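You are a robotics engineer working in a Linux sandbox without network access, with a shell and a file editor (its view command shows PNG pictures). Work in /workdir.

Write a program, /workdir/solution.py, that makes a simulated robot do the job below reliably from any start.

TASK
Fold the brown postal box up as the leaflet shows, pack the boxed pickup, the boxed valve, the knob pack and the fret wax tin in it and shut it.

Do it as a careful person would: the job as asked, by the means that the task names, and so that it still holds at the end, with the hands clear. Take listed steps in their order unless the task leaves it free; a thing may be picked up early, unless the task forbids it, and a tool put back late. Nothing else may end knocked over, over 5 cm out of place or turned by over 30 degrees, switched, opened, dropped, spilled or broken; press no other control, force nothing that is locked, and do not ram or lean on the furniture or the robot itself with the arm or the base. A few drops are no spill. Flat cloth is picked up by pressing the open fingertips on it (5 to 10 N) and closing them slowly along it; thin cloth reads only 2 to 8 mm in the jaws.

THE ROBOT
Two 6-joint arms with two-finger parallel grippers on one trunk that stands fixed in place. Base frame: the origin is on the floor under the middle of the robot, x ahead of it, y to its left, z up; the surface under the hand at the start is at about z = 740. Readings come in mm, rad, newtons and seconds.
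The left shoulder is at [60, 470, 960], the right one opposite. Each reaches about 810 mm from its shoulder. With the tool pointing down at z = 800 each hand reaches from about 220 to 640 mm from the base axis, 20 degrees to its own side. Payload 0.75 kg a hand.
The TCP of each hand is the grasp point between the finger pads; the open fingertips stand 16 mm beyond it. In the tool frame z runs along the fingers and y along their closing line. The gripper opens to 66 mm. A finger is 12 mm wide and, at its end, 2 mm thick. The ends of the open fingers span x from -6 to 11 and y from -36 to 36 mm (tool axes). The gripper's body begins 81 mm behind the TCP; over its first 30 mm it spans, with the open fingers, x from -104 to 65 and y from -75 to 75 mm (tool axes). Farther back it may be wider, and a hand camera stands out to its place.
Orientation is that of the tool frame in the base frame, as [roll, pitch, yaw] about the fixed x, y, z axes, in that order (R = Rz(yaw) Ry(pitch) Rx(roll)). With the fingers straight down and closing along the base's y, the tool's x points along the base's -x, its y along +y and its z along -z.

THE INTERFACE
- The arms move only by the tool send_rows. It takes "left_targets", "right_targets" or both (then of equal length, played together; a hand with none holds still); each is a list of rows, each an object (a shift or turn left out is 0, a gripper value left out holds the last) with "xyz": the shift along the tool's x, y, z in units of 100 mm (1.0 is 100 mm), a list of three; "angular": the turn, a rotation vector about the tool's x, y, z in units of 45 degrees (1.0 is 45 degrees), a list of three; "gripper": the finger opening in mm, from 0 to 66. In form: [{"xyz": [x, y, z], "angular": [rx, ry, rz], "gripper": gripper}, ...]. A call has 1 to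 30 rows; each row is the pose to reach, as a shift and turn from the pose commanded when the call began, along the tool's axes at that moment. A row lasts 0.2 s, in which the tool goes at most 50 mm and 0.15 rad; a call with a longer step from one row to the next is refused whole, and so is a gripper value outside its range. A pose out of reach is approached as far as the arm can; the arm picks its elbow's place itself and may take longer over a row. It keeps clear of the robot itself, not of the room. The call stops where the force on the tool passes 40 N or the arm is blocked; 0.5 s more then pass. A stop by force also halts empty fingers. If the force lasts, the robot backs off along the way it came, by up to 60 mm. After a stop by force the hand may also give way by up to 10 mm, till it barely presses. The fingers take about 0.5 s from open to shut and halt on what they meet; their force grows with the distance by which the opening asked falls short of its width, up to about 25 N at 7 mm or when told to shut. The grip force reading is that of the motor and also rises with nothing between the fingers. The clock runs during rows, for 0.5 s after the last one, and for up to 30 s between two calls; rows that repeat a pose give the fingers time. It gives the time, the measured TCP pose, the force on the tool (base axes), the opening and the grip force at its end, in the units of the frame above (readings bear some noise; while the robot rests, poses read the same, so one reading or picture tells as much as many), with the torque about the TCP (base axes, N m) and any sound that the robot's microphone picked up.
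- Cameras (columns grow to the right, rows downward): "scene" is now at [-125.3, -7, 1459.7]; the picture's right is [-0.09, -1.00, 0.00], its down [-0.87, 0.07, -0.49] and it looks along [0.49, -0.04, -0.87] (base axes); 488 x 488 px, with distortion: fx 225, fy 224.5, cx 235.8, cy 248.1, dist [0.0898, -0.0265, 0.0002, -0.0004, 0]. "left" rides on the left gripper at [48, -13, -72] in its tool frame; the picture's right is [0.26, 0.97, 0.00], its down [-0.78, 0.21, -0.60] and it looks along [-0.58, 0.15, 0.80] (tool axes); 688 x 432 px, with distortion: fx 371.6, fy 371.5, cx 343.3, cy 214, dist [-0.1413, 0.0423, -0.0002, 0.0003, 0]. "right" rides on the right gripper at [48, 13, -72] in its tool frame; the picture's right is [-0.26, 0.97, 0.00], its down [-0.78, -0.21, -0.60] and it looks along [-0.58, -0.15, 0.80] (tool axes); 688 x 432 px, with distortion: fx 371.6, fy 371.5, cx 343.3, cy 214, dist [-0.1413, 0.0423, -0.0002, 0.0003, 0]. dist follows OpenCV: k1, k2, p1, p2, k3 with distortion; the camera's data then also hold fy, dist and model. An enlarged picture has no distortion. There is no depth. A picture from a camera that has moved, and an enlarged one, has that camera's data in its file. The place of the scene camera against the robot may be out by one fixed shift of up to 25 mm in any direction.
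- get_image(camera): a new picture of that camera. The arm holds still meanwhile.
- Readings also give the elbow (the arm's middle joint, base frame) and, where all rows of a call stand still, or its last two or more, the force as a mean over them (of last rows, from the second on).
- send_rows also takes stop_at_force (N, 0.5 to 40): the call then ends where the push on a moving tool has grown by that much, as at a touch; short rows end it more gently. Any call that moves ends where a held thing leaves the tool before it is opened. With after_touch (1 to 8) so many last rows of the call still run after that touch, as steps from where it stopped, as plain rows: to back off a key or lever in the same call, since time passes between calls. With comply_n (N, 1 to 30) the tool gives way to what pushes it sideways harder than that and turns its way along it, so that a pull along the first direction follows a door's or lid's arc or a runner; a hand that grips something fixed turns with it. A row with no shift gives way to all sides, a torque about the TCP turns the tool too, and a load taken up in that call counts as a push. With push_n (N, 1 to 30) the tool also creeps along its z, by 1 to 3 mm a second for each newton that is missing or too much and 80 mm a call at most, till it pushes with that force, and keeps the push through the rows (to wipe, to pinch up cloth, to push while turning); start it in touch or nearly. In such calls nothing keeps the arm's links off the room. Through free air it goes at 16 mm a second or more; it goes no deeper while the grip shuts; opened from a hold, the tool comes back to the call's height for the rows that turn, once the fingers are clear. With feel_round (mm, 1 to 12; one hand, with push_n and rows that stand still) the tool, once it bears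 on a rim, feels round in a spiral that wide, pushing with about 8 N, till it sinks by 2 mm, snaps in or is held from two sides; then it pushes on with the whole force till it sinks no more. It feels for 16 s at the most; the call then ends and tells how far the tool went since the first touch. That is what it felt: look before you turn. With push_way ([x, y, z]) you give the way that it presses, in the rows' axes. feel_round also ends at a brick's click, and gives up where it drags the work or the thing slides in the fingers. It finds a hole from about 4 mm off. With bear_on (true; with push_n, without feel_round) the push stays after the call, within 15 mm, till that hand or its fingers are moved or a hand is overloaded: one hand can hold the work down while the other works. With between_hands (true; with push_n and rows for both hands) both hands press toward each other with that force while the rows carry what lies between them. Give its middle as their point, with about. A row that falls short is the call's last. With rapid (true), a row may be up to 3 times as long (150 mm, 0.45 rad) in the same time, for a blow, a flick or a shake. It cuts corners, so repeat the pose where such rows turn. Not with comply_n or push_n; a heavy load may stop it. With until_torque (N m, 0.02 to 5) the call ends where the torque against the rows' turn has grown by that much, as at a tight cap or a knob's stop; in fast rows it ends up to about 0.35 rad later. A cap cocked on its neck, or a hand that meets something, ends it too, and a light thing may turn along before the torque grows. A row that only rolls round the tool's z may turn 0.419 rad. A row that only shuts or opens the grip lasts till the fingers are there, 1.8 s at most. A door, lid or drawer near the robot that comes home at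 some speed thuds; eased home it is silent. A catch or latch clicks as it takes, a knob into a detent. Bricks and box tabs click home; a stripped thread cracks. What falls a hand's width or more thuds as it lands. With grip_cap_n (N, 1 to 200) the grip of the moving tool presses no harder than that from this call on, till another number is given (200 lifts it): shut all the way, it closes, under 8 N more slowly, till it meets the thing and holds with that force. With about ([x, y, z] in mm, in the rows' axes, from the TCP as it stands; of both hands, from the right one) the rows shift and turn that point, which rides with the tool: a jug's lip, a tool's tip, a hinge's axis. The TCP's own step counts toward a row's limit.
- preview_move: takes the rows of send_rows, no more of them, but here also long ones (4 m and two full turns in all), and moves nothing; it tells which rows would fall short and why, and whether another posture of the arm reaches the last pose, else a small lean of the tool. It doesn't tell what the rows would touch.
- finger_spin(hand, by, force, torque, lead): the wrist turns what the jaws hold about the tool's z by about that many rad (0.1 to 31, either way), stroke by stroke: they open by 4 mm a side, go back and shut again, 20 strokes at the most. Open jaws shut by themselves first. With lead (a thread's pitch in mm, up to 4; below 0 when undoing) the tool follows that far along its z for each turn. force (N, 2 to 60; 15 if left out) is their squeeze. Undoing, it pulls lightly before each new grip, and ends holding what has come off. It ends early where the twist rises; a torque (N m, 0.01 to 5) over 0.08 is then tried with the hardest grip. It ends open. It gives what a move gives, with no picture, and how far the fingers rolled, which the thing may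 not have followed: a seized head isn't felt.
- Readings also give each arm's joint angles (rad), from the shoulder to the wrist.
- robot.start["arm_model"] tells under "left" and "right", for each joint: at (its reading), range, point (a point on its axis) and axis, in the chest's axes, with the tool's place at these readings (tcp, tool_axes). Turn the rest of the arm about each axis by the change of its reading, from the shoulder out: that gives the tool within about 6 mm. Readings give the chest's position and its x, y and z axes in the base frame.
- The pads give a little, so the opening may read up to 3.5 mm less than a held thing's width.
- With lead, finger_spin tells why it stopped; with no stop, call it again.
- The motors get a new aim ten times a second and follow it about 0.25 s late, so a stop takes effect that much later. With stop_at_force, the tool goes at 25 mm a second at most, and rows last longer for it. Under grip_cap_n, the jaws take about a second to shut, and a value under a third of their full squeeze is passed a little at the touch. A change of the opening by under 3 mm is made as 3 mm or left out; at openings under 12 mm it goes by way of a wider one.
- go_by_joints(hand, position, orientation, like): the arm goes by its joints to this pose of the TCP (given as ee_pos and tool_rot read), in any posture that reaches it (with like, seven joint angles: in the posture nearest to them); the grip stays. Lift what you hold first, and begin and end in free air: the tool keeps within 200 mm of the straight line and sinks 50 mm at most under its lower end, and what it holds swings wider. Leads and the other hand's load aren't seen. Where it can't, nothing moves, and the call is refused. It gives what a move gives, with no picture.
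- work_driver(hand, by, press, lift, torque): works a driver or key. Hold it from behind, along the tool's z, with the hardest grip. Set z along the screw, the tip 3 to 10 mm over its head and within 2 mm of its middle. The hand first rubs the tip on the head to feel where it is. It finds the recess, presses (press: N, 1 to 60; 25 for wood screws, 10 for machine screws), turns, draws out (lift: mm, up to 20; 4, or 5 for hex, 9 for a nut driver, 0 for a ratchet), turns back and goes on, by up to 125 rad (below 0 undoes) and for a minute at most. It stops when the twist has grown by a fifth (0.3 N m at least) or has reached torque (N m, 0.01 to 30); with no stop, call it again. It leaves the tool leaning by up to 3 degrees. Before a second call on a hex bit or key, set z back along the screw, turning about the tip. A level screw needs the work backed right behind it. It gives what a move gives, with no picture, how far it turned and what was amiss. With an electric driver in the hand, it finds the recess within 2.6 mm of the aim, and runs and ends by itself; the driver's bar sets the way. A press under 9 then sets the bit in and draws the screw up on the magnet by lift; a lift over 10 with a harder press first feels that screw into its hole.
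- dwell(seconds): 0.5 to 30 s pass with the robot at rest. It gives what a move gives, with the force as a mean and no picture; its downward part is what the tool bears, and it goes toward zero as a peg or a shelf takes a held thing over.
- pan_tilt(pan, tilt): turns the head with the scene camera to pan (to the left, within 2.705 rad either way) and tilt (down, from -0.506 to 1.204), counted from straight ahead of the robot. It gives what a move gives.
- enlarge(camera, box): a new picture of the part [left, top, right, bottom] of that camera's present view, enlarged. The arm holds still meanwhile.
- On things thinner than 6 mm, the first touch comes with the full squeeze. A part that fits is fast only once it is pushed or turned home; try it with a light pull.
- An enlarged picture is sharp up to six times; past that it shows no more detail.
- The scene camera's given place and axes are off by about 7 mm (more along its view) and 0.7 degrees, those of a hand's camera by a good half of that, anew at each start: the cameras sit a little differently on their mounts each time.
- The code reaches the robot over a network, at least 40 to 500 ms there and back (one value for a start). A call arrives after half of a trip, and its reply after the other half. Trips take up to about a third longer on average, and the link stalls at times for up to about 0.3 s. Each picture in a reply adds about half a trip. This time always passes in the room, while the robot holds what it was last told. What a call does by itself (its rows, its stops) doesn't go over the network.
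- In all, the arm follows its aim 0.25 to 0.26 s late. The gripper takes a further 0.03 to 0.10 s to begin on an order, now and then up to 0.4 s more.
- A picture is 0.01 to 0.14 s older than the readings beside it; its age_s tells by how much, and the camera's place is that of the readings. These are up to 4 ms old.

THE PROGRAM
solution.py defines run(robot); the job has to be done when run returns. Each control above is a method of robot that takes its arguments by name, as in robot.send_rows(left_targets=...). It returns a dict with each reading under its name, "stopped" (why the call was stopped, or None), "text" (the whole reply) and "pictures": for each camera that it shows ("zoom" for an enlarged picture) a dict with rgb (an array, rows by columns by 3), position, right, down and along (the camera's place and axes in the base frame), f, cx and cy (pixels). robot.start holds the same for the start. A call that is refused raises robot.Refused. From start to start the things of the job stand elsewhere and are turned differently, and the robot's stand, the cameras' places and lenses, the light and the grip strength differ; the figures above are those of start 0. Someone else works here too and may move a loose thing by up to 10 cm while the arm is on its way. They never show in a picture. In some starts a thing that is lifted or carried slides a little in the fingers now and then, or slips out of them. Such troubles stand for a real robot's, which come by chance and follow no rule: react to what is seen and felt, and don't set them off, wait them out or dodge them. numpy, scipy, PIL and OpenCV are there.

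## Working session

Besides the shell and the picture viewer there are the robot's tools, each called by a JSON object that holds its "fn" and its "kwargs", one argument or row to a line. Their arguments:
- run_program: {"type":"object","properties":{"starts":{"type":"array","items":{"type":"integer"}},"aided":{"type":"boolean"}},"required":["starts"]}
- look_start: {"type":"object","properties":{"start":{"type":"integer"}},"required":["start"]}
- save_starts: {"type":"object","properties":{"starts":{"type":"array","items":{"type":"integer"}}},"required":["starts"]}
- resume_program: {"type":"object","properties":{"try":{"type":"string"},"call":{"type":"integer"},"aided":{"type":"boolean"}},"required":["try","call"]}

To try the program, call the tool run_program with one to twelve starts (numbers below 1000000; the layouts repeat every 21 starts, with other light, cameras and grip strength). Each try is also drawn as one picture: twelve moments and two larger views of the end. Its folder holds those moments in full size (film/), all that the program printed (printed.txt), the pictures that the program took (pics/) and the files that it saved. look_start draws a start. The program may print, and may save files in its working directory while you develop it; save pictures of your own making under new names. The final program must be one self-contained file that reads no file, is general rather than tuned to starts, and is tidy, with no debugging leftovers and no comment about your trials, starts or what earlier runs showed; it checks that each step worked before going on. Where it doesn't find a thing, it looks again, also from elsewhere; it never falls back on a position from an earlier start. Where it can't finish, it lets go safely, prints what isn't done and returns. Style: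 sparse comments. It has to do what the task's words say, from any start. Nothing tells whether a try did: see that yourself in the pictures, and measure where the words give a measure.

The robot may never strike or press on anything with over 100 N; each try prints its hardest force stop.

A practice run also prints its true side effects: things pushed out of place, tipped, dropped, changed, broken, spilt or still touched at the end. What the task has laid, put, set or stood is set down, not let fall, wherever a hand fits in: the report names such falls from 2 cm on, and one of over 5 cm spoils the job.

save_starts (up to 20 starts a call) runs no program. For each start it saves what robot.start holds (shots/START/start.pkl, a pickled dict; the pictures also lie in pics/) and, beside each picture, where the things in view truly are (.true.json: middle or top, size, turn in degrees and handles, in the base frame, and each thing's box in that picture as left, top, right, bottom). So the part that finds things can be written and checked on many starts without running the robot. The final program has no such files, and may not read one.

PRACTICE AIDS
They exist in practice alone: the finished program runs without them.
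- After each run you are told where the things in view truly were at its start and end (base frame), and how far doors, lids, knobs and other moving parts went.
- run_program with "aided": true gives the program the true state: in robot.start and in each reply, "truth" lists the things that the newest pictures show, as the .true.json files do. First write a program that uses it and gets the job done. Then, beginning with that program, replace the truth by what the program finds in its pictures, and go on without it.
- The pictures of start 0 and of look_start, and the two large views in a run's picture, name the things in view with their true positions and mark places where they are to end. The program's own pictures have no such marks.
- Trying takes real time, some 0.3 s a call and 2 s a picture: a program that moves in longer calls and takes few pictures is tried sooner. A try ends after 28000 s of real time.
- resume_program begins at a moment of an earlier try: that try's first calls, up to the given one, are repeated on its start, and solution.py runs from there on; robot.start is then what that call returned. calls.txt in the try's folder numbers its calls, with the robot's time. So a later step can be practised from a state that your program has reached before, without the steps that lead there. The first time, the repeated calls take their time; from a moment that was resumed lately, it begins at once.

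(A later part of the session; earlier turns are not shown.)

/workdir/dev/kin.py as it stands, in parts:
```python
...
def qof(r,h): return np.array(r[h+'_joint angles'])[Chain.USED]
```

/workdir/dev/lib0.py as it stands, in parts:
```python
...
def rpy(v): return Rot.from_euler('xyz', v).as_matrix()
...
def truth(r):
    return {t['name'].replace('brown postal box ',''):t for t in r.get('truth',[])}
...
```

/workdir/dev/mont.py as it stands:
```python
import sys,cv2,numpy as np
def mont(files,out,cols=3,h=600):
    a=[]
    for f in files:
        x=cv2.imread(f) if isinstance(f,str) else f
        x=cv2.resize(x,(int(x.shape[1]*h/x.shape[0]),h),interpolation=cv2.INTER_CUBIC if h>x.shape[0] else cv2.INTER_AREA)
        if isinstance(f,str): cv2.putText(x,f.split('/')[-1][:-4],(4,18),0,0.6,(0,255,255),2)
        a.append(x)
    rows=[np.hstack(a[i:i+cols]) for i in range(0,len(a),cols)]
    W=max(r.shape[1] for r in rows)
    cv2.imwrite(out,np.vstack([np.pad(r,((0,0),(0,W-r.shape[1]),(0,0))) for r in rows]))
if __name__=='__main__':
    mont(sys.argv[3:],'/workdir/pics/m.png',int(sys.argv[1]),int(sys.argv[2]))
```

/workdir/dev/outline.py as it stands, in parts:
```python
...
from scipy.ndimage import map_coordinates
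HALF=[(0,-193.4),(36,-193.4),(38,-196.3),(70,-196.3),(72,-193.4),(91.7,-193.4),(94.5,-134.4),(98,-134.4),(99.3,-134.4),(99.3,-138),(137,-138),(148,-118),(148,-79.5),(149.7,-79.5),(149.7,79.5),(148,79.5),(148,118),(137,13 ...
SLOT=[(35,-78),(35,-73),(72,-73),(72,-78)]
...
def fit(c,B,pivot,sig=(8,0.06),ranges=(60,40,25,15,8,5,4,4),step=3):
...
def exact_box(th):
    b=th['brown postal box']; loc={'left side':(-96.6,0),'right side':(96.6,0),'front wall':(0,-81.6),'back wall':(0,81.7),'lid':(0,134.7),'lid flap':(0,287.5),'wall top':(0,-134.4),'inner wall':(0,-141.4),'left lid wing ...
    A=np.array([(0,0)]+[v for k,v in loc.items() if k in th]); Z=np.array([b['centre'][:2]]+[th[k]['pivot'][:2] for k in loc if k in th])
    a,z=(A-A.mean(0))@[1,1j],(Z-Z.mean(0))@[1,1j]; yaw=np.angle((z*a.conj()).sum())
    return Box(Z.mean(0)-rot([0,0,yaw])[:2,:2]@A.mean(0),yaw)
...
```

```bash
cd /workdir/dev; python3 - <<'E'
s=open('outline.py').read()
s=s.replace("(99.3,-138),(137,-138)","(99.3,-138.4),(137.3,-138.4)").replace("(137,138),(99.3,138),(99.3,134.7),(93,134.7),(93,141),(100,142.5),(109,149),(118,159),(127,173),(136.5,191)","(137,138.3),(99.3,138.3),(99.3,135.3),(92.4,135.3),(92.4,140.6),(100.3,141.9),(109.6,148.2),(118.9,158.3),(127.9,172.5),(136.6,189.7)").replace("(136.5,263),(93,280),(93,287.5),(87,287.5)","(136.6,263.2),(92.5,280.4),(92.5,288),(87,288)")
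open('outline.py','w').write(s)
E
cat > a6.py <<'E'
from outline import *
out={}; vis=[]
for run in ('011_start0','011_start9'):
    log=pickle.load(open(f'../runs/{run}/log.pkl','rb')); B=exact_box(truth(log[3][3])); k=0; out[run]=[]
    for l in log:
        if l[1]=='get_image' and l[2]['camera']!='scene':
            h=l[2]['camera']; r=l[3]; c=r['pictures'][h]
            rr=r if h+'_ee_pos' in r else last
            p=np.array(rr[h+'_ee_pos']); R=rpy(rr[h+'_tool_rot']); tip=p+R@[2,0,16]
            best=None
            for rg in ((60,40,25,15,8,5,4,4),(30,20,12,8,5,4,4)):
                x,C,o=fit(c,B,tip,ranges=rg); sc=(abs(o['r'])<1).sum()
                if best is None or sc>best[0]: best=(sc,x,C,o)
            sc,x,C,o=best
            out[run].append((h,qof(rr,h),p,R,x,C,sc,len(o['r']),c))
            if k%4==0: print(run[4:],h[0],np.round(qof(rr,h),1),end=' ')
            print(f"{x[:3]}{np.degrees(x[3:])}{sc}/{len(o['r'])}",end='\n' if k%4==3 else ' ') if k%4<3 else print(np.sqrt(np.diag(C))[:3])
            if k%12==0:
                im=c['rgb'][...,::-1].copy()
                for u in o['all']:
                    if abs(u).max()<2000: cv2.circle(im,(int(u[0]),int(u[1])),1,(0,0,255),-1)
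                for u in o['tg']: cv2.circle(im,(int(u[0]),int(u[1])),1,(0,255,0),-1)
                vis.append(im)
            k+=1
        elif 'left_ee_pos' in l[3]: last=l[3]
pickle.dump(out,open('cal.pkl','wb'))
from mont import mont; mont(vis,'../pics/m.png',4,300)
E
python3 a6.py | sed 's/  */ /g; s/\[ /[/g'
```

```text
start0 l [1. 0.9 1. 0.4 0.6 0.7] [5.1 2.1 -1.5][-0.1 -1.1 -2.2]147/147 [4. 2.2 -1.1][-0.1 -1.1 -2.1]137/138 [4.9 2. -1.6][-0.2 -1.1 -2.2]145/145 [2.1 0.4 0.6]
start0 l [0.5 0.4 2. 1.3 0.6 -1.1] [5.2 2.5 -1. ][-0.1 -2.5 -0.9]202/202 [4.9 2.2 -0.9][-0.1 -2.5 -1. ]202/202 [5.1 2.2 -0.9][-0.1 -2.5 -1. ]202/202 [1.8 0.5 1.1]
start0 l [0.5 0.4 2.1 1.3 0.5 -0.8] [5.6 2.9 -1.9][0.5 -2. -1.1]172/173 [5.7 3. -2.2][0.4 -2. -1.1]173/173 [5.5 2.9 -2. ][0.5 -2. -1.1]174/174 [1.2 0.4 0.9]
start0 l [0.9 0.8 1.2 0. 0.7 0.1] [4.2 1.7 -1.2][0.4 -0.3 -2.2]125/126 [3.8 1.4 -0.9][0.4 -0.3 -2.1]125/125 [3.7 1.6 -0.9][0.4 -0.3 -2.1]124/124 [1.6 1.5 1.2]
start0 l [0.4 0.8 1.6 1.3 0.8 -0.4] [5.6 1.7 -1. ][-0.2 -2.5 -0.8]147/147 [5.4 1.7 -0.9][-0.3 -2.6 -0.8]146/146 [5.4 1.6 -1.1][-0.3 -2.6 -0.8]144/144 [1. 0.2 0.4]
start0 l [0.9 0.3 2. -0.3 0.5 0.4] [2.4 3. -2.9][0.7 -0.2 -2.2]224/225 [2.5 2.9 -2.9][0.7 -0.2 -2.2]224/228 [2.6 2.8 -2.9][0.7 -0.2 -2.2]223/224 [0.3 0.3 0.2]
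start0 l [0.5 0.7 1.6 1.5 0.6 -1. ] [6.8 3.1 -1.1][0.6 -2.3 -0.5]135/135 [6.6 3.2 -1.1][0.6 -2.3 -0.5]137/137 [7.1 3.3 -1. ][0.7 -2.3 -0.5]133/133 [1.3 0.6 1.6]
start0 l [0.5 0.5 1.9 1.3 0.4 -0.5] [3.6 1.7 -1.9][1.5 -2.1 -0.3]123/126 [3.2 1.8 -1.5][1.6 -2.1 -0.2]123/123 [2.8 1.7 -1.4][1.7 -2.1 -0.1]123/123 [2.8 2.4 0.7]
start0 l [0.7 0.7 1.6 1.3 0.8 -2.1] [4.8 0.7 0.2][-1.6 -2.8 -0.3]195/195 [5.2 0.8 0.4][-1.6 -2.8 -0.3]194/194 [5. 0.9 0.1][-1.6 -2.8 -0.3]195/195 [1.4 1.2 0.8]
start0 r [0.9 1. 0.9 -0.2 0.9 0.9] [12.2 -7.6 -5. ][-2.4 0.8 0.4]86/89 [12.1 -7.5 -5.2][-2.5 0.7 0.3]85/88 [12.3 -7.7 -5.3][-2.4 0.7 0.5]85/89 [1.4 1.4 2.1]
start0 r [0.5 0.5 2. 1.1 0.8 -0.9] [7.1 4.6 -1.2][0.8 0.8 1.8]230/232 [6.8 4.4 -0.9][0.8 0.8 1.8]232/233 [6.5 4.8 -0.9][0.8 0.8 1.8]231/232 [0.7 0.2 0.4]
start0 r [1.1 0.6 1.6 -0.5 0.6 -0.1] [14.6 -2.2 -3.9][-2.4 0.4 0.3]192/192 [14.2 -2. -4.2][-2.4 0.5 0.3]195/195 [14.1 -2.3 -4. ][-2.4 0.4 0.3]193/194 [0.7 0.5 0.2]
start0 r [0.5 0.5 2. 1.2 0.8 -1.6] [5.1 8. 2.2][1. 0.6 1.7]229/231 [5.3 8. 2.5][1. 0.6 1.7]232/232 [5.2 7.7 2.3][1. 0.7 1.7]227/228 [0.8 0.3 0.4]
start0 r [0.9 0.9 1.2 0.7 0.6 -0.8] [8.9 3. -3.5][-1. 0.7 1.8]101/102 [9. 3.1 -3.5][-1. 0.7 1.8]103/104 [8.7 3. -3.9][-1. 0.7 1.8]104/105 [1.1 0.6 0.2]
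start0 r [0.8 0.3 2.1 -0.3 0.4 0. ] [11.2 -3.7 -4. ][-2.1 1.1 0.7]229/235 [11.3 -3.6 -3.7][-2.1 1.1 0.7]230/236 [11.3 -3.7 -3.6][-2.1 1. 0.7]229/233 [0.6 0.2 0.4]
start0 r [0.9 0.8 1.1 0. 0.9 0.7] [9.8 -7.9 -3.4][-2.1 1.3 0.9]97/97 [9.8 -7.6 -3.2][-2.1 1.3 0.8]94/95 [9.8 -7.5 -2.9][-2.1 1.3 0.9]98/98 [2.8 2.7 4.9]
start0 r [0.8 0.4 1.8 -0.5 0.6 0.6] [13.2 -7.9 -1.7][-2. 1. 0.7]143/153 [13.4 -7.9 -1.7][-2. 1. 0.7]143/153 [13. -7.9 -1.6][-2. 1. 0.7]143/153 [0.7 0.6 0.6]
start0 r [0.3 0.8 1.5 1. 1. -0.4] [6.7 3.3 -3.2][0.9 0.5 1.9]150/151 [6.7 3.5 -3.2][0.9 0.4 1.9]149/150 [6.8 3.4 -3.3][0.9 0.5 1.9]148/149 [0.4 0.2 0.5]
start9 l [1. 0.9 1.1 0.4 0.6 0.7] [-5.3 2.1 1.7][1.5 0.5 -1.6]130/130 [-5.3 2.3 1.5][1.5 0.5 -1.5]130/130 [-5.5 2. 1.5][1.5 0.5 -1.5]127/127 [3. 0.6 0.8]
start9 l [0.5 0.4 2. 1.3 0.6 -1.1] [-9.8 0.8 2.6][-0.2 0.5 -2. ]230/232 [-9.9 0.9 2.9][-0.2 0.4 -2. ]232/235 [-9.9 0.9 3. ][-0.1 0.5 -2. ]232/234 [0.8 0.5 0.6]
start9 l [0.5 0.4 2.1 1.3 0.5 -0.8] [-8.4 -4.2 2.9][-0.2 0.5 -2.1]173/175 [-8.3 -4.2 3. ][-0.3 0.5 -2. ]173/175 [-8.3 -4. 2.9][-0.2 0.5 -2. ]174/176 [0.9 0.4 0.8]
start9 l [0.9 0.8 1.2 0. 0.7 0.1] [-5.5 6.8 -1.5][1.6 0.3 -1.1]130/131 [-5.7 6.6 -1.2][1.6 0.4 -1.1]130/130 [-5.2 6.9 -1.3][1.6 0.3 -1.1]129/130 [1.3 1.1 0.8]
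start9 l [0.4 0.8 1.6 1.3 0.8 -0.4] [-8. -3.2 4.7][-0.1 0.4 -2.1]152/155 [-7.9 -3.2 4.8][-0.1 0.4 -2.1]154/156 [-7.7 -3.2 4.6][-0.1 0.4 -2.1]154/156 [0.6 0.2 0.4]
start9 l [0.9 0.3 2. -0.3 0.5 0.4] [-5.7 4.9 -0.7][1.8 0.1 -0.8]203/206 [-5.5 5. -0.7][1.8 0.1 -0.8]204/206 [-5.6 5.2 -0.7][1.8 0. -0.8]205/207 [0.5 0.3 0.2]
start9 l [0.5 0.7 1.6 1.5 0.6 -1. ] [-8.9 -4.1 0.3][-0.3 0.1 -2.2]162/164 [-8.9 -4.2 -0.1][-0.3 0. -2.2]161/164 [-8.9 -4. 0.4][-0.3 0. -2.2]160/163 [1.1 0.5 1.6]
start9 l [0.5 0.5 1.9 1.3 0.4 -0.5] [-6.8 -7.6 0.7][-0.2 -0. -2.3]144/148 [-8.4 -7. 2.4][-0.1 0.3 -2.1]148/150 [-8. -6.9 2.6][-0.1 0.3 -2.1]150/152 [2.3 1.2 3.2]
start9 l [0.7 0.7 1.6 1.3 0.8 -2.1] [-6.1 8.5 -3. ][-0.2 0.3 -1.9]150/151 [-6.1 8.5 -3. ][-0.2 0.3 -1.9]148/149 [-6.6 7.8 -3.3][-0.3 0.2 -1.8]150/150 [3. 2.1 1.2]
start9 r [0.9 1. 0.9 -0.2 0.9 0.9] [-0.1 -4.3 1.1][1.4 1.8 -2.1]91/93 [-0.3 -4.3 0.8][1.5 1.6 -2.1]89/92 [-0.5 -4.3 1.1][1.3 1.9 -2.2]91/93 [1.1 1.2 2.8]
start9 r [0.5 0.5 2. 1.1 0.8 -0.9] [4.7 0.2 14.2][2.9 2.4 -2. ]203/216 [4.6 0.1 14.1][2.9 2.3 -1.9]201/215 [4.7 0.4 13.9][2.9 2.3 -2. ]212/217 [0.4 0.2 0.6]
start9 r [1.1 0.6 1.6 -0.5 0.6 -0.1] [1.1 -8.8 3.2][0.2 2.9 -3.3]171/171 [0.9 -9. 2.9][0.2 2.9 -3.4]171/171 [1.4 -8.8 3.2][0.2 2.9 -3.3]170/170 [3.6 1.1 1.1]
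start9 r [0.5 0.5 2. 1.2 0.8 -1.6] [4.2 -1.2 12.9][3. 2.1 -1.9]185/185 [4.2 -1.3 13. ][3. 2.2 -1.9]186/186 [4.2 -1.4 13.3][3. 2.2 -1.9]183/183 [1.1 0.2 0.6]
start9 r [0.9 0.9 1.2 0.7 0.6 -0.8] [2.5 -3.9 10.7][1.7 3.8 -0.9]114/114 [2.6 -3.9 10.4][1.7 3.8 -0.9]113/114 [3. -4.4 10.6][1.8 3.9 -0.9]114/114 [1.4 0.8 0.4]
start9 r [0.8 0.3 2. -0.3 0.4 0. ] [-1.3 -6.9 2.8][0.7 2.9 -3.2]212/230 [-1.3 -6.8 2.9][0.7 2.9 -3.2]213/231 [-1.3 -6.9 2.9][0.7 2.9 -3.2]213/231 [0.6 0.2 0.4]
start9 r [0.9 0.8 1.1 0. 0.9 0.7] [-1.1 -4. 6.7][1.2 3.3 -1.9]121/121 [-1.2 -4.3 7.1][1.2 3.3 -1.8]122/122 [-1.4 -4.2 6.7][1.2 3.3 -1.9]122/122 [0.9 0.9 1. ]
start9 r [0.8 0.4 1.8 -0.5 0.6 0.6] [-1.7 -7. 3. ][0.7 2.7 -3.4]155/165 [-1.5 -7.1 3. ][0.7 2.7 -3.5]153/163 [-1.9 -7.1 3. ][0.7 2.7 -3.5]157/167 [0.8 0.7 0.4]
start9 r [0.3 0.8 1.5 1. 1. -0.4] [6.2 -1.2 13. ][3.3 1.5 -1.3]158/163 [6.3 -1.2 12.9][3.3 1.5 -1.3]160/164 [6.1 -1.3 12.9][3.3 1.5 -1.3]162/164 [0.6 0.2 0.5]
```

View /workdir/pics/m.png

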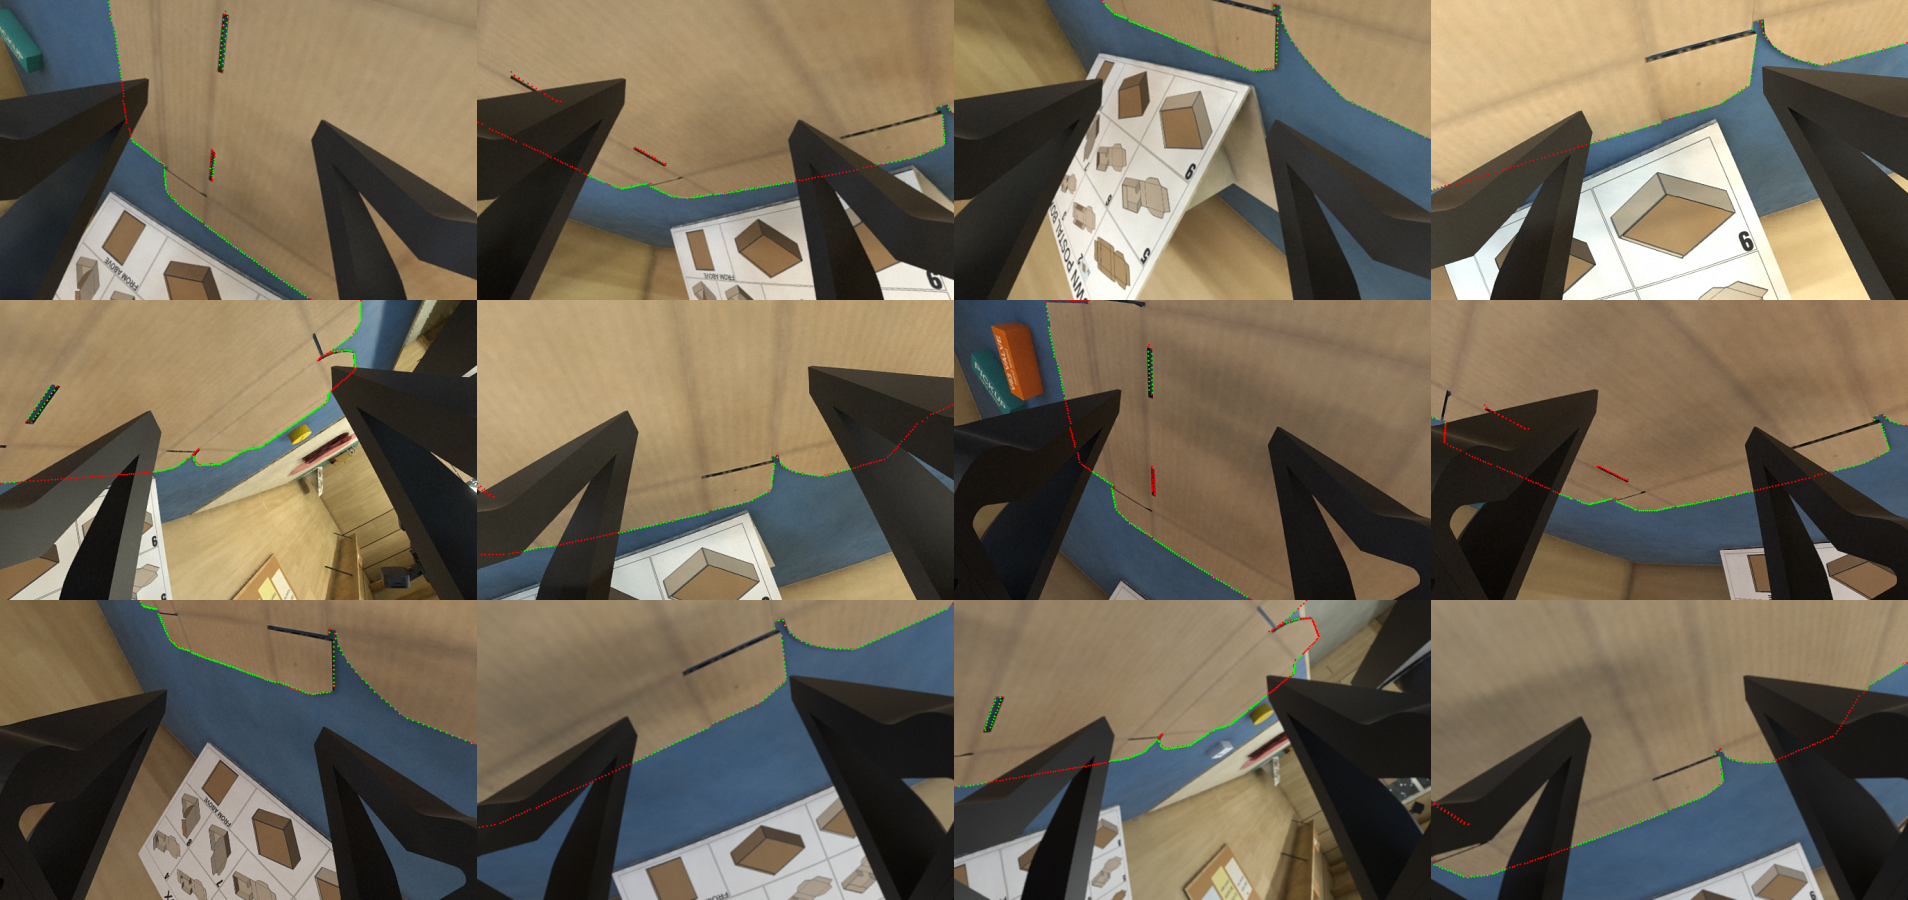

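```bash
cd /workdir; ls; ls dev; ls runs
```

```text
dev
pics
runs
shots
solution.py
start0
a3.py
a4.py
a5.py
a6.py
b.sh
cal.pkl
e1.py
e2.py
e3.py
e4.py
e5.py
fake.py
kin.py
lib0.py
mont.py
outline.py
rect.py
rig2.py
top.py
002_start0
003_start0
004_start0
005_start0
005_start1
006_start0
007_start0
008_start0
009_start0
010_start0
010_start9
011_start0
011_start9
```

```bash
cd /workdir/dev; cat lib0.py kin.py rig2.py; cat b.sh
```

```text
import numpy as np, cv2, pickle, time
from scipy.spatial.transform import Rotation as Rot
np.set_printoptions(precision=1, suppress=True, linewidth=160)
def rpy(v): return Rot.from_euler('xyz', v).as_matrix()
def to_rpy(R): return Rot.from_matrix(R).as_euler('xyz')
def rv(R): return Rot.from_matrix(R).as_rotvec()
def rot(v): return Rot.from_rotvec(v).as_matrix()
def unit(v): v=np.asarray(v,float); return v/np.linalg.norm(v)
def frame(z,y):
    z=unit(z); y=np.asarray(y,float); y=unit(y-z*(y@z)); return np.column_stack([np.cross(y,z),y,z])
DOWN=frame([0,0,-1],[0,1,0])
HANDS=('left','right')
class Rig:
    def __init__(s,robot):
        s.r=robot; s.last=robot.start; s.n=0; s.log=[]
        s.cmd={h:s.meas(h) for h in HANDS}
    def meas(s,h): return np.array(s.last[h+'_ee_pos'],float), rpy(s.last[h+'_tool_rot'])
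    def force(s,h): return np.array(s.last[h+'_ft_force'])
    def call(s,name,**kw):
        r=getattr(s.r,name)(**kw); s.n+=1
        if 'left_ee_pos' in r: s.last=r
        s.log.append((s.n,name,kw,r,{h:s.cmd[h] for h in HANDS}))
        return r
    def save(s): pickle.dump(s.log,open('log.pkl','wb'))
    def joints(s,h,p,R,**kw):
        r=s.call('go_by_joints',hand=h,position=[float(x) for x in p],orientation=[float(x) for x in to_rpy(R)],**kw)
        s.cmd[h]=(np.array(p,float),R); return r
    def move(s,step=25.,turn=0.1,hold=0,**kw):
        """left=[(p,R,grip)...]"""
        ways={h:kw.pop(h) for h in HANDS if h in kw}
        ways={h:([w] if isinstance(w,tuple) else w) for h,w in ways.items()}
        n=max(len(w) for w in ways.values()); rows={h:[] for h in ways}; cur={h:s.cmd[h] for h in ways}
        for i in range(n):
            tg={h:w[min(i,len(w)-1)] for h,w in ways.items()}
            tg={h:(np.array(cur[h][0] if t[0] is None else t[0],float),cur[h][1] if t[1] is None else t[1],t[2] if len(t)>2 else None) for h,t in tg.items()}
            k=max(max(1,int(np.ceil(np.linalg.norm(t[0]-cur[h][0])/step-1e-6)),int(np.ceil(np.linalg.norm(rv(cur[h][1].T@t[1]))/turn-1e-6))) for h,t in tg.items())
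            for h,t in tg.items():
                p0,R0=cur[h]; w=rv(R0.T@t[1])
                for j in range(1,k+1): rows[h].append((p0+(t[0]-p0)*j/k,R0@rot(w*j/k),t[2]))
                cur[h]=t[:2]
        for h in rows: rows[h]+= [rows[h][-1]]*hold
        N=len(next(iter(rows.values())))
        for a in range(0,N,30):
            args={}
            for h in rows:
                p0,R0=s.cmd[h]; L=[]
                for p,R,g in rows[h][a:a+30]:
                    d={'xyz':(R0.T@(p-p0)/100).tolist(),'angular':(rv(R0.T@R)/(np.pi/4)).tolist()}
                    if g is not None: d['gripper']=float(g)
                    L.append(d)
                args[h+'_targets']=L
            for h in rows: s.cmd[h]=rows[h][a:a+30][-1][:2]
            r=s.call('send_rows',**args,**kw)
            if r['stopped']:
                print('STOP',r['stopped'])
                for h in rows: s.cmd[h]=s.meas(h)
                break
        return r
    def show(s,h,tag=''):
        p,R=s.meas(h); c,Rc=s.cmd[h]
        print(f"[{s.n}] {tag} {h} p={p} dp={p-c} dr={np.degrees(rv(R@Rc.T))} F={s.force(h)} g={s.last[h+'_grip_width']}")
    def zoom(s,p,half,cam='scene'):
        c=s.scene
        u=project(c,np.array([p],float))[0]
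        w=half*c['f']/np.linalg.norm(np.array(p)-c['position'])
        b=[int(round(x)) for x in (u[0]-w,u[1]-w,u[0]+w,u[1]+w)]
        return s.call('enlarge',camera=cam,box=b)['pictures']['zoom']
    def look(s,cam='scene'):
        c=s.call('get_image',camera=cam)['pictures'][cam]
        if cam=='scene': s.scene=c
        return c
def project(c,P):
    Rc=np.array([c['right'],c['down'],c['along']]); q=(np.asarray(P,float)-c['position'])@Rc.T
    x=q[...,0]/q[...,2]; y=q[...,1]/q[...,2]
    if 'dist' in c:
        k1,k2,p1,p2,k3=c['dist']; r2=x*x+y*y; k=1+r2*(k1+r2*(k2+r2*k3))
        x,y=x*k+2*p1*x*y+p2*(r2+2*x*x),y*k+p1*(r2+2*y*y)+2*p2*x*y
    return np.stack([c['f']*x+c['cx'],c.get('fy',c['f'])*y+c['cy']],-1)
SHORT={'left side':'Ls','right side':'Rs','left front ear':'Lfe','right front ear':'Rfe','left back ear':'Lbe','right back ear':'Rbe','front wall':'fw','wall top':'wt','inner wall':'iw','back wall':'bw','lid':'lid','left lid wing':'Lw','right lid wing':'Rw','lid flap':'fl'}
def truth(r):
    return {t['name'].replace('brown postal box ',''):t for t in r.get('truth',[])}
def tstr(r):
    t=truth(r); b=t.get('brown postal box')
    return (f"box={b['centre']},{b['yaw']},{b['tilt']} " if b else '')+' '.join(f"{v}={t[k]['now']:.0f}" for k,v in SHORT.items() if k in t and abs(t[k]['now'])>0.5)
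class Box:
    def __init__(s,c,yaw): s.c=np.array([c[0],c[1],740.]); s.R=rot([0,0,yaw])
    def p(s,x,y,z): return s.c+s.R@np.array([x,y,z],float)
    def d(s,x,y,z): return s.R@np.array([x,y,z],float)
def tcp_for(tip,R,off): return np.asarray(tip)-R@np.asarray(off,float)
class Chain:
    USED=[0,1,3,4,5,6]
    def __init__(s,model,chest):
        u=s.USED
        s.at=np.array(model['at'])[u]; s.lim=np.array(model['range'])[u]
        s.pt=np.array(model['point'])[u]+chest; s.ax=np.array([unit(model['axis'][i]) for i in u])
        s.p0=np.array(model['tcp'])+chest
        U,_,V=np.linalg.svd(np.array(model['tool_axes']).T); s.R0=U@V
    def fk(s,q,full=False):
        R=np.eye(3); t=np.zeros(3); pts=[]; axs=[]
        for a,o,d in zip(s.ax,s.pt,q-s.at):
            pts.append(R@o+t); axs.append(R@a)
            Q=cv2.Rodrigues(a*d)[0]; t=t+R@(o-Q@o); R=R@Q
        p=R@s.p0+t
        if not full: return p,R@s.R0
        pts=np.array(pts); axs=np.array(axs)
        return p,R@s.R0,np.vstack([np.cross(axs,p-pts).T,axs.T]),pts
    def ik(s,p,R,q,n=40):
        q=np.array(q,float); W=np.array([1,1,1,200,200,200.])
        for _ in range(n):
            a,A,J,_=s.fk(q,True); e=np.r_[p-a,cv2.Rodrigues(R@A.T)[0].ravel()]*W
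            if e@e<1e-4: break
            J=J*W[:,None]; d=np.linalg.solve(J.T@J+np.eye(6)*(1+0.02*min(e@e,1e4)),J.T@e)
            q=np.clip(q+d*min(1,0.5/np.abs(d).max()),s.lim[:,0],s.lim[:,1])
        return q,np.sqrt(e@e)
def qof(r,h): return np.array(r[h+'_joint angles'])[Chain.USED]
class Arm:
    def __init__(s,name,start):
        s.name=name; s.ch=Chain(start['arm_model'][name],np.array([0,0,960.]))
        s.q=qof(start,name); s.cmd=(np.array(start[name+'_ee_pos'],float),rpy(start[name+'_tool_rot']))
        s.qd=s.q.copy(); s.des=s.cmd; s.off=np.zeros(6); s.grip=66.
    def band(s,q):
        p,R,J,pts=s.ch.fk(q,True); ax=J[3:].T
        lev=lambda j,c: np.cross(c-pts[j],[0,0,-1])@ax[j]/1000
        hand=(pts[4]+p)/2
        g3,g4=-0.06*lev(3,hand),-0.045*lev(4,hand)
        up=np.array([0.0027,-0.0012,0.001,0.005+g3,0.0043+g4,0.003])
        dn=np.array([-0.0037,-0.0205-0.07*lev(1,pts[2])-0.013*lev(1,pts[4]),-0.0137,-0.002+g3,-0.0036+g4,-0.006])
        return dn,up
    def aim(s,p,R):
        q,e=s.ch.ik(p,R,s.qd)
        if e>3: raise RuntimeError(f'IK MISS {s.name} {p} {e:.1f} {np.round(q,2).tolist()}')
        dn,up=s.band(q); s.off=np.clip(s.off+8*(q-s.qd),dn,up); s.qd=q; s.des=(p,R)
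        return s.ch.fk(q+s.off)
class Rig2(Rig):
    def __init__(s,robot):
        s.r=robot; s.last=robot.start; s.n=0; s.log=[]; s.arm={h:Arm(h,robot.start) for h in HANDS}
    @property
    def cmd(s): return {h:s.arm[h].cmd for h in HANDS}
    def sync(s,h):
        a=s.arm[h]; a.qd=qof(s.last,h); a.des=s.meas(h); qc,_=a.ch.ik(*a.cmd,a.qd); a.off=np.clip(qc-a.qd,*a.band(a.qd))
    def joints(s,h,p,R,**kw):
        r=s.call('go_by_joints',hand=h,position=[float(x) for x in p],orientation=[float(x) for x in to_rpy(R)],**kw)
        s.arm[h].cmd=(np.array(p,float),R); s.sync(h); return r
    def move(s,step=25.,turn=0.1,hold=0,sync=(),**kw):
        ways={h:kw.pop(h) for h in HANDS if h in kw}
        ways={h:([w] if isinstance(w,tuple) else w) for h,w in ways.items()}
        for h in (ways if sync is True else sync): s.sync(h)
        n=max(len(w) for w in ways.values()); rows={h:[] for h in ways}; cur={h:s.arm[h].des for h in ways}
        for i in range(n):
            tg={h:w[min(i,len(w)-1)] for h,w in ways.items()}
            tg={h:(np.array(cur[h][0] if t[0] is None else t[0],float),cur[h][1] if t[1] is None else t[1],t[2] if len(t)>2 else None) for h,t in tg.items()}
            k=max(max(1,int(np.ceil(np.linalg.norm(t[0]-cur[h][0])/step-1e-6)),int(np.ceil(np.linalg.norm(rv(cur[h][1].T@t[1]))/turn-1e-6))) for h,t in tg.items())
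            for h,t in tg.items():
                p0,R0=cur[h]; w=rv(R0.T@t[1]); a=s.arm[h]; g0=a.grip
                for j in range(1,k+1):
                    if t[2] is not None: a.grip=g0+(t[2]-g0)*j/k
                    rows[h].append((*a.aim(p0+(t[0]-p0)*j/k,R0@rot(w*j/k)),None if t[2] is None else a.grip))
                cur[h]=t[:2]
        for h in rows: rows[h]+= [rows[h][-1]]*hold
        N=len(next(iter(rows.values())))
        for a in range(0,N,30):
            args={}
            for h in rows:
                p0,R0=s.arm[h].cmd; L=[]
                for p,R,g in rows[h][a:a+30]:
                    d={'xyz':(R0.T@(p-p0)/100).tolist(),'angular':(rv(R0.T@R)/(np.pi/4)).tolist()}
                    if g is not None: d['gripper']=float(np.clip(g,0,66))
                    L.append(d)
                args[h+'_targets']=L
            for h in rows: s.arm[h].cmd=rows[h][a:a+30][-1][:2]
            r=s.call('send_rows',**args,**kw)
            x=[t for t in r['text'].split('\n') if not t.startswith(('left_','right_','t:','chest','head','left joints','right joints'))]
            if x: print('NOTE',s.n,x)
            if r['stopped']:
                print('STOP',r['stopped'])
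                for h in rows: s.arm[h].cmd=s.meas(h); s.sync(h)
                break
        return r
    def show(s,h,tag='',B=None,off=(0,0,16)):
        p,R=s.meas(h); c,Rc=s.arm[h].des; o=np.array(off,float); M=np.eye(3) if B is None else B.R.T
        print(f"[{s.n}] {tag} {h[0]} tip={M@(p+R@o-(0 if B is None else B.c))} d={M@(p+R@o-c-Rc@o)} F={M@s.force(h)} g={s.last[h+'_grip_width']} {tstr(s.last)}")
    def transit(s,**kw):
        ways={}
        for h in HANDS:
            if h in kw:
                t=kw.pop(h); a=s.arm[h]; q,e=a.ch.ik(t[0],t[1],natural(a,t[0],t[1]))
                if e>2: raise RuntimeError(f'unreachable {h} {t[0]} {e}')
                ways[h]=(a,q,t)
        n=max(int(np.abs(q-a.qd).max()/0.07)+1 for a,q,t in ways.values())
        return s.move(**{h:[(*a.ch.fk(a.qd+(q-a.qd)*k/n),t[2] if len(t)>2 else None) for k in range(1,n+1)] for h,(a,q,t) in ways.items()},step=36,turn=0.125,**kw)
def natural(a,p,R):
    w=np.asarray(p)-200*R[:,2]; sh=a.ch.pt[1]; sg=1 if a.name=='right' else -1
    q=np.array([sg*np.arctan2(w[1]-sh[1],w[0]-sh[0]),0.5,1.3,0,1.2,0])
    best=None
    for q6 in (0,1.6,-1.6):
        q[5]=q6; x,e=a.ch.ik(p,R,q); c=e+abs(x[3])+(5 if x[4]<0 else 0)
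        if best is None or c<best[0]: best=(c,x)
    return best[1]
def guarded(f):
    def run(robot):
        g=Rig2(robot)
        pickle.dump({k:v for k,v in robot.start.items() if k!='pictures'},open('start.pkl','wb'))
        try: f(robot,g)
        finally: g.save()
    return run
#!/bin/bash
cd /workdir/dev; cat "$@" > /workdir/solution.py
```

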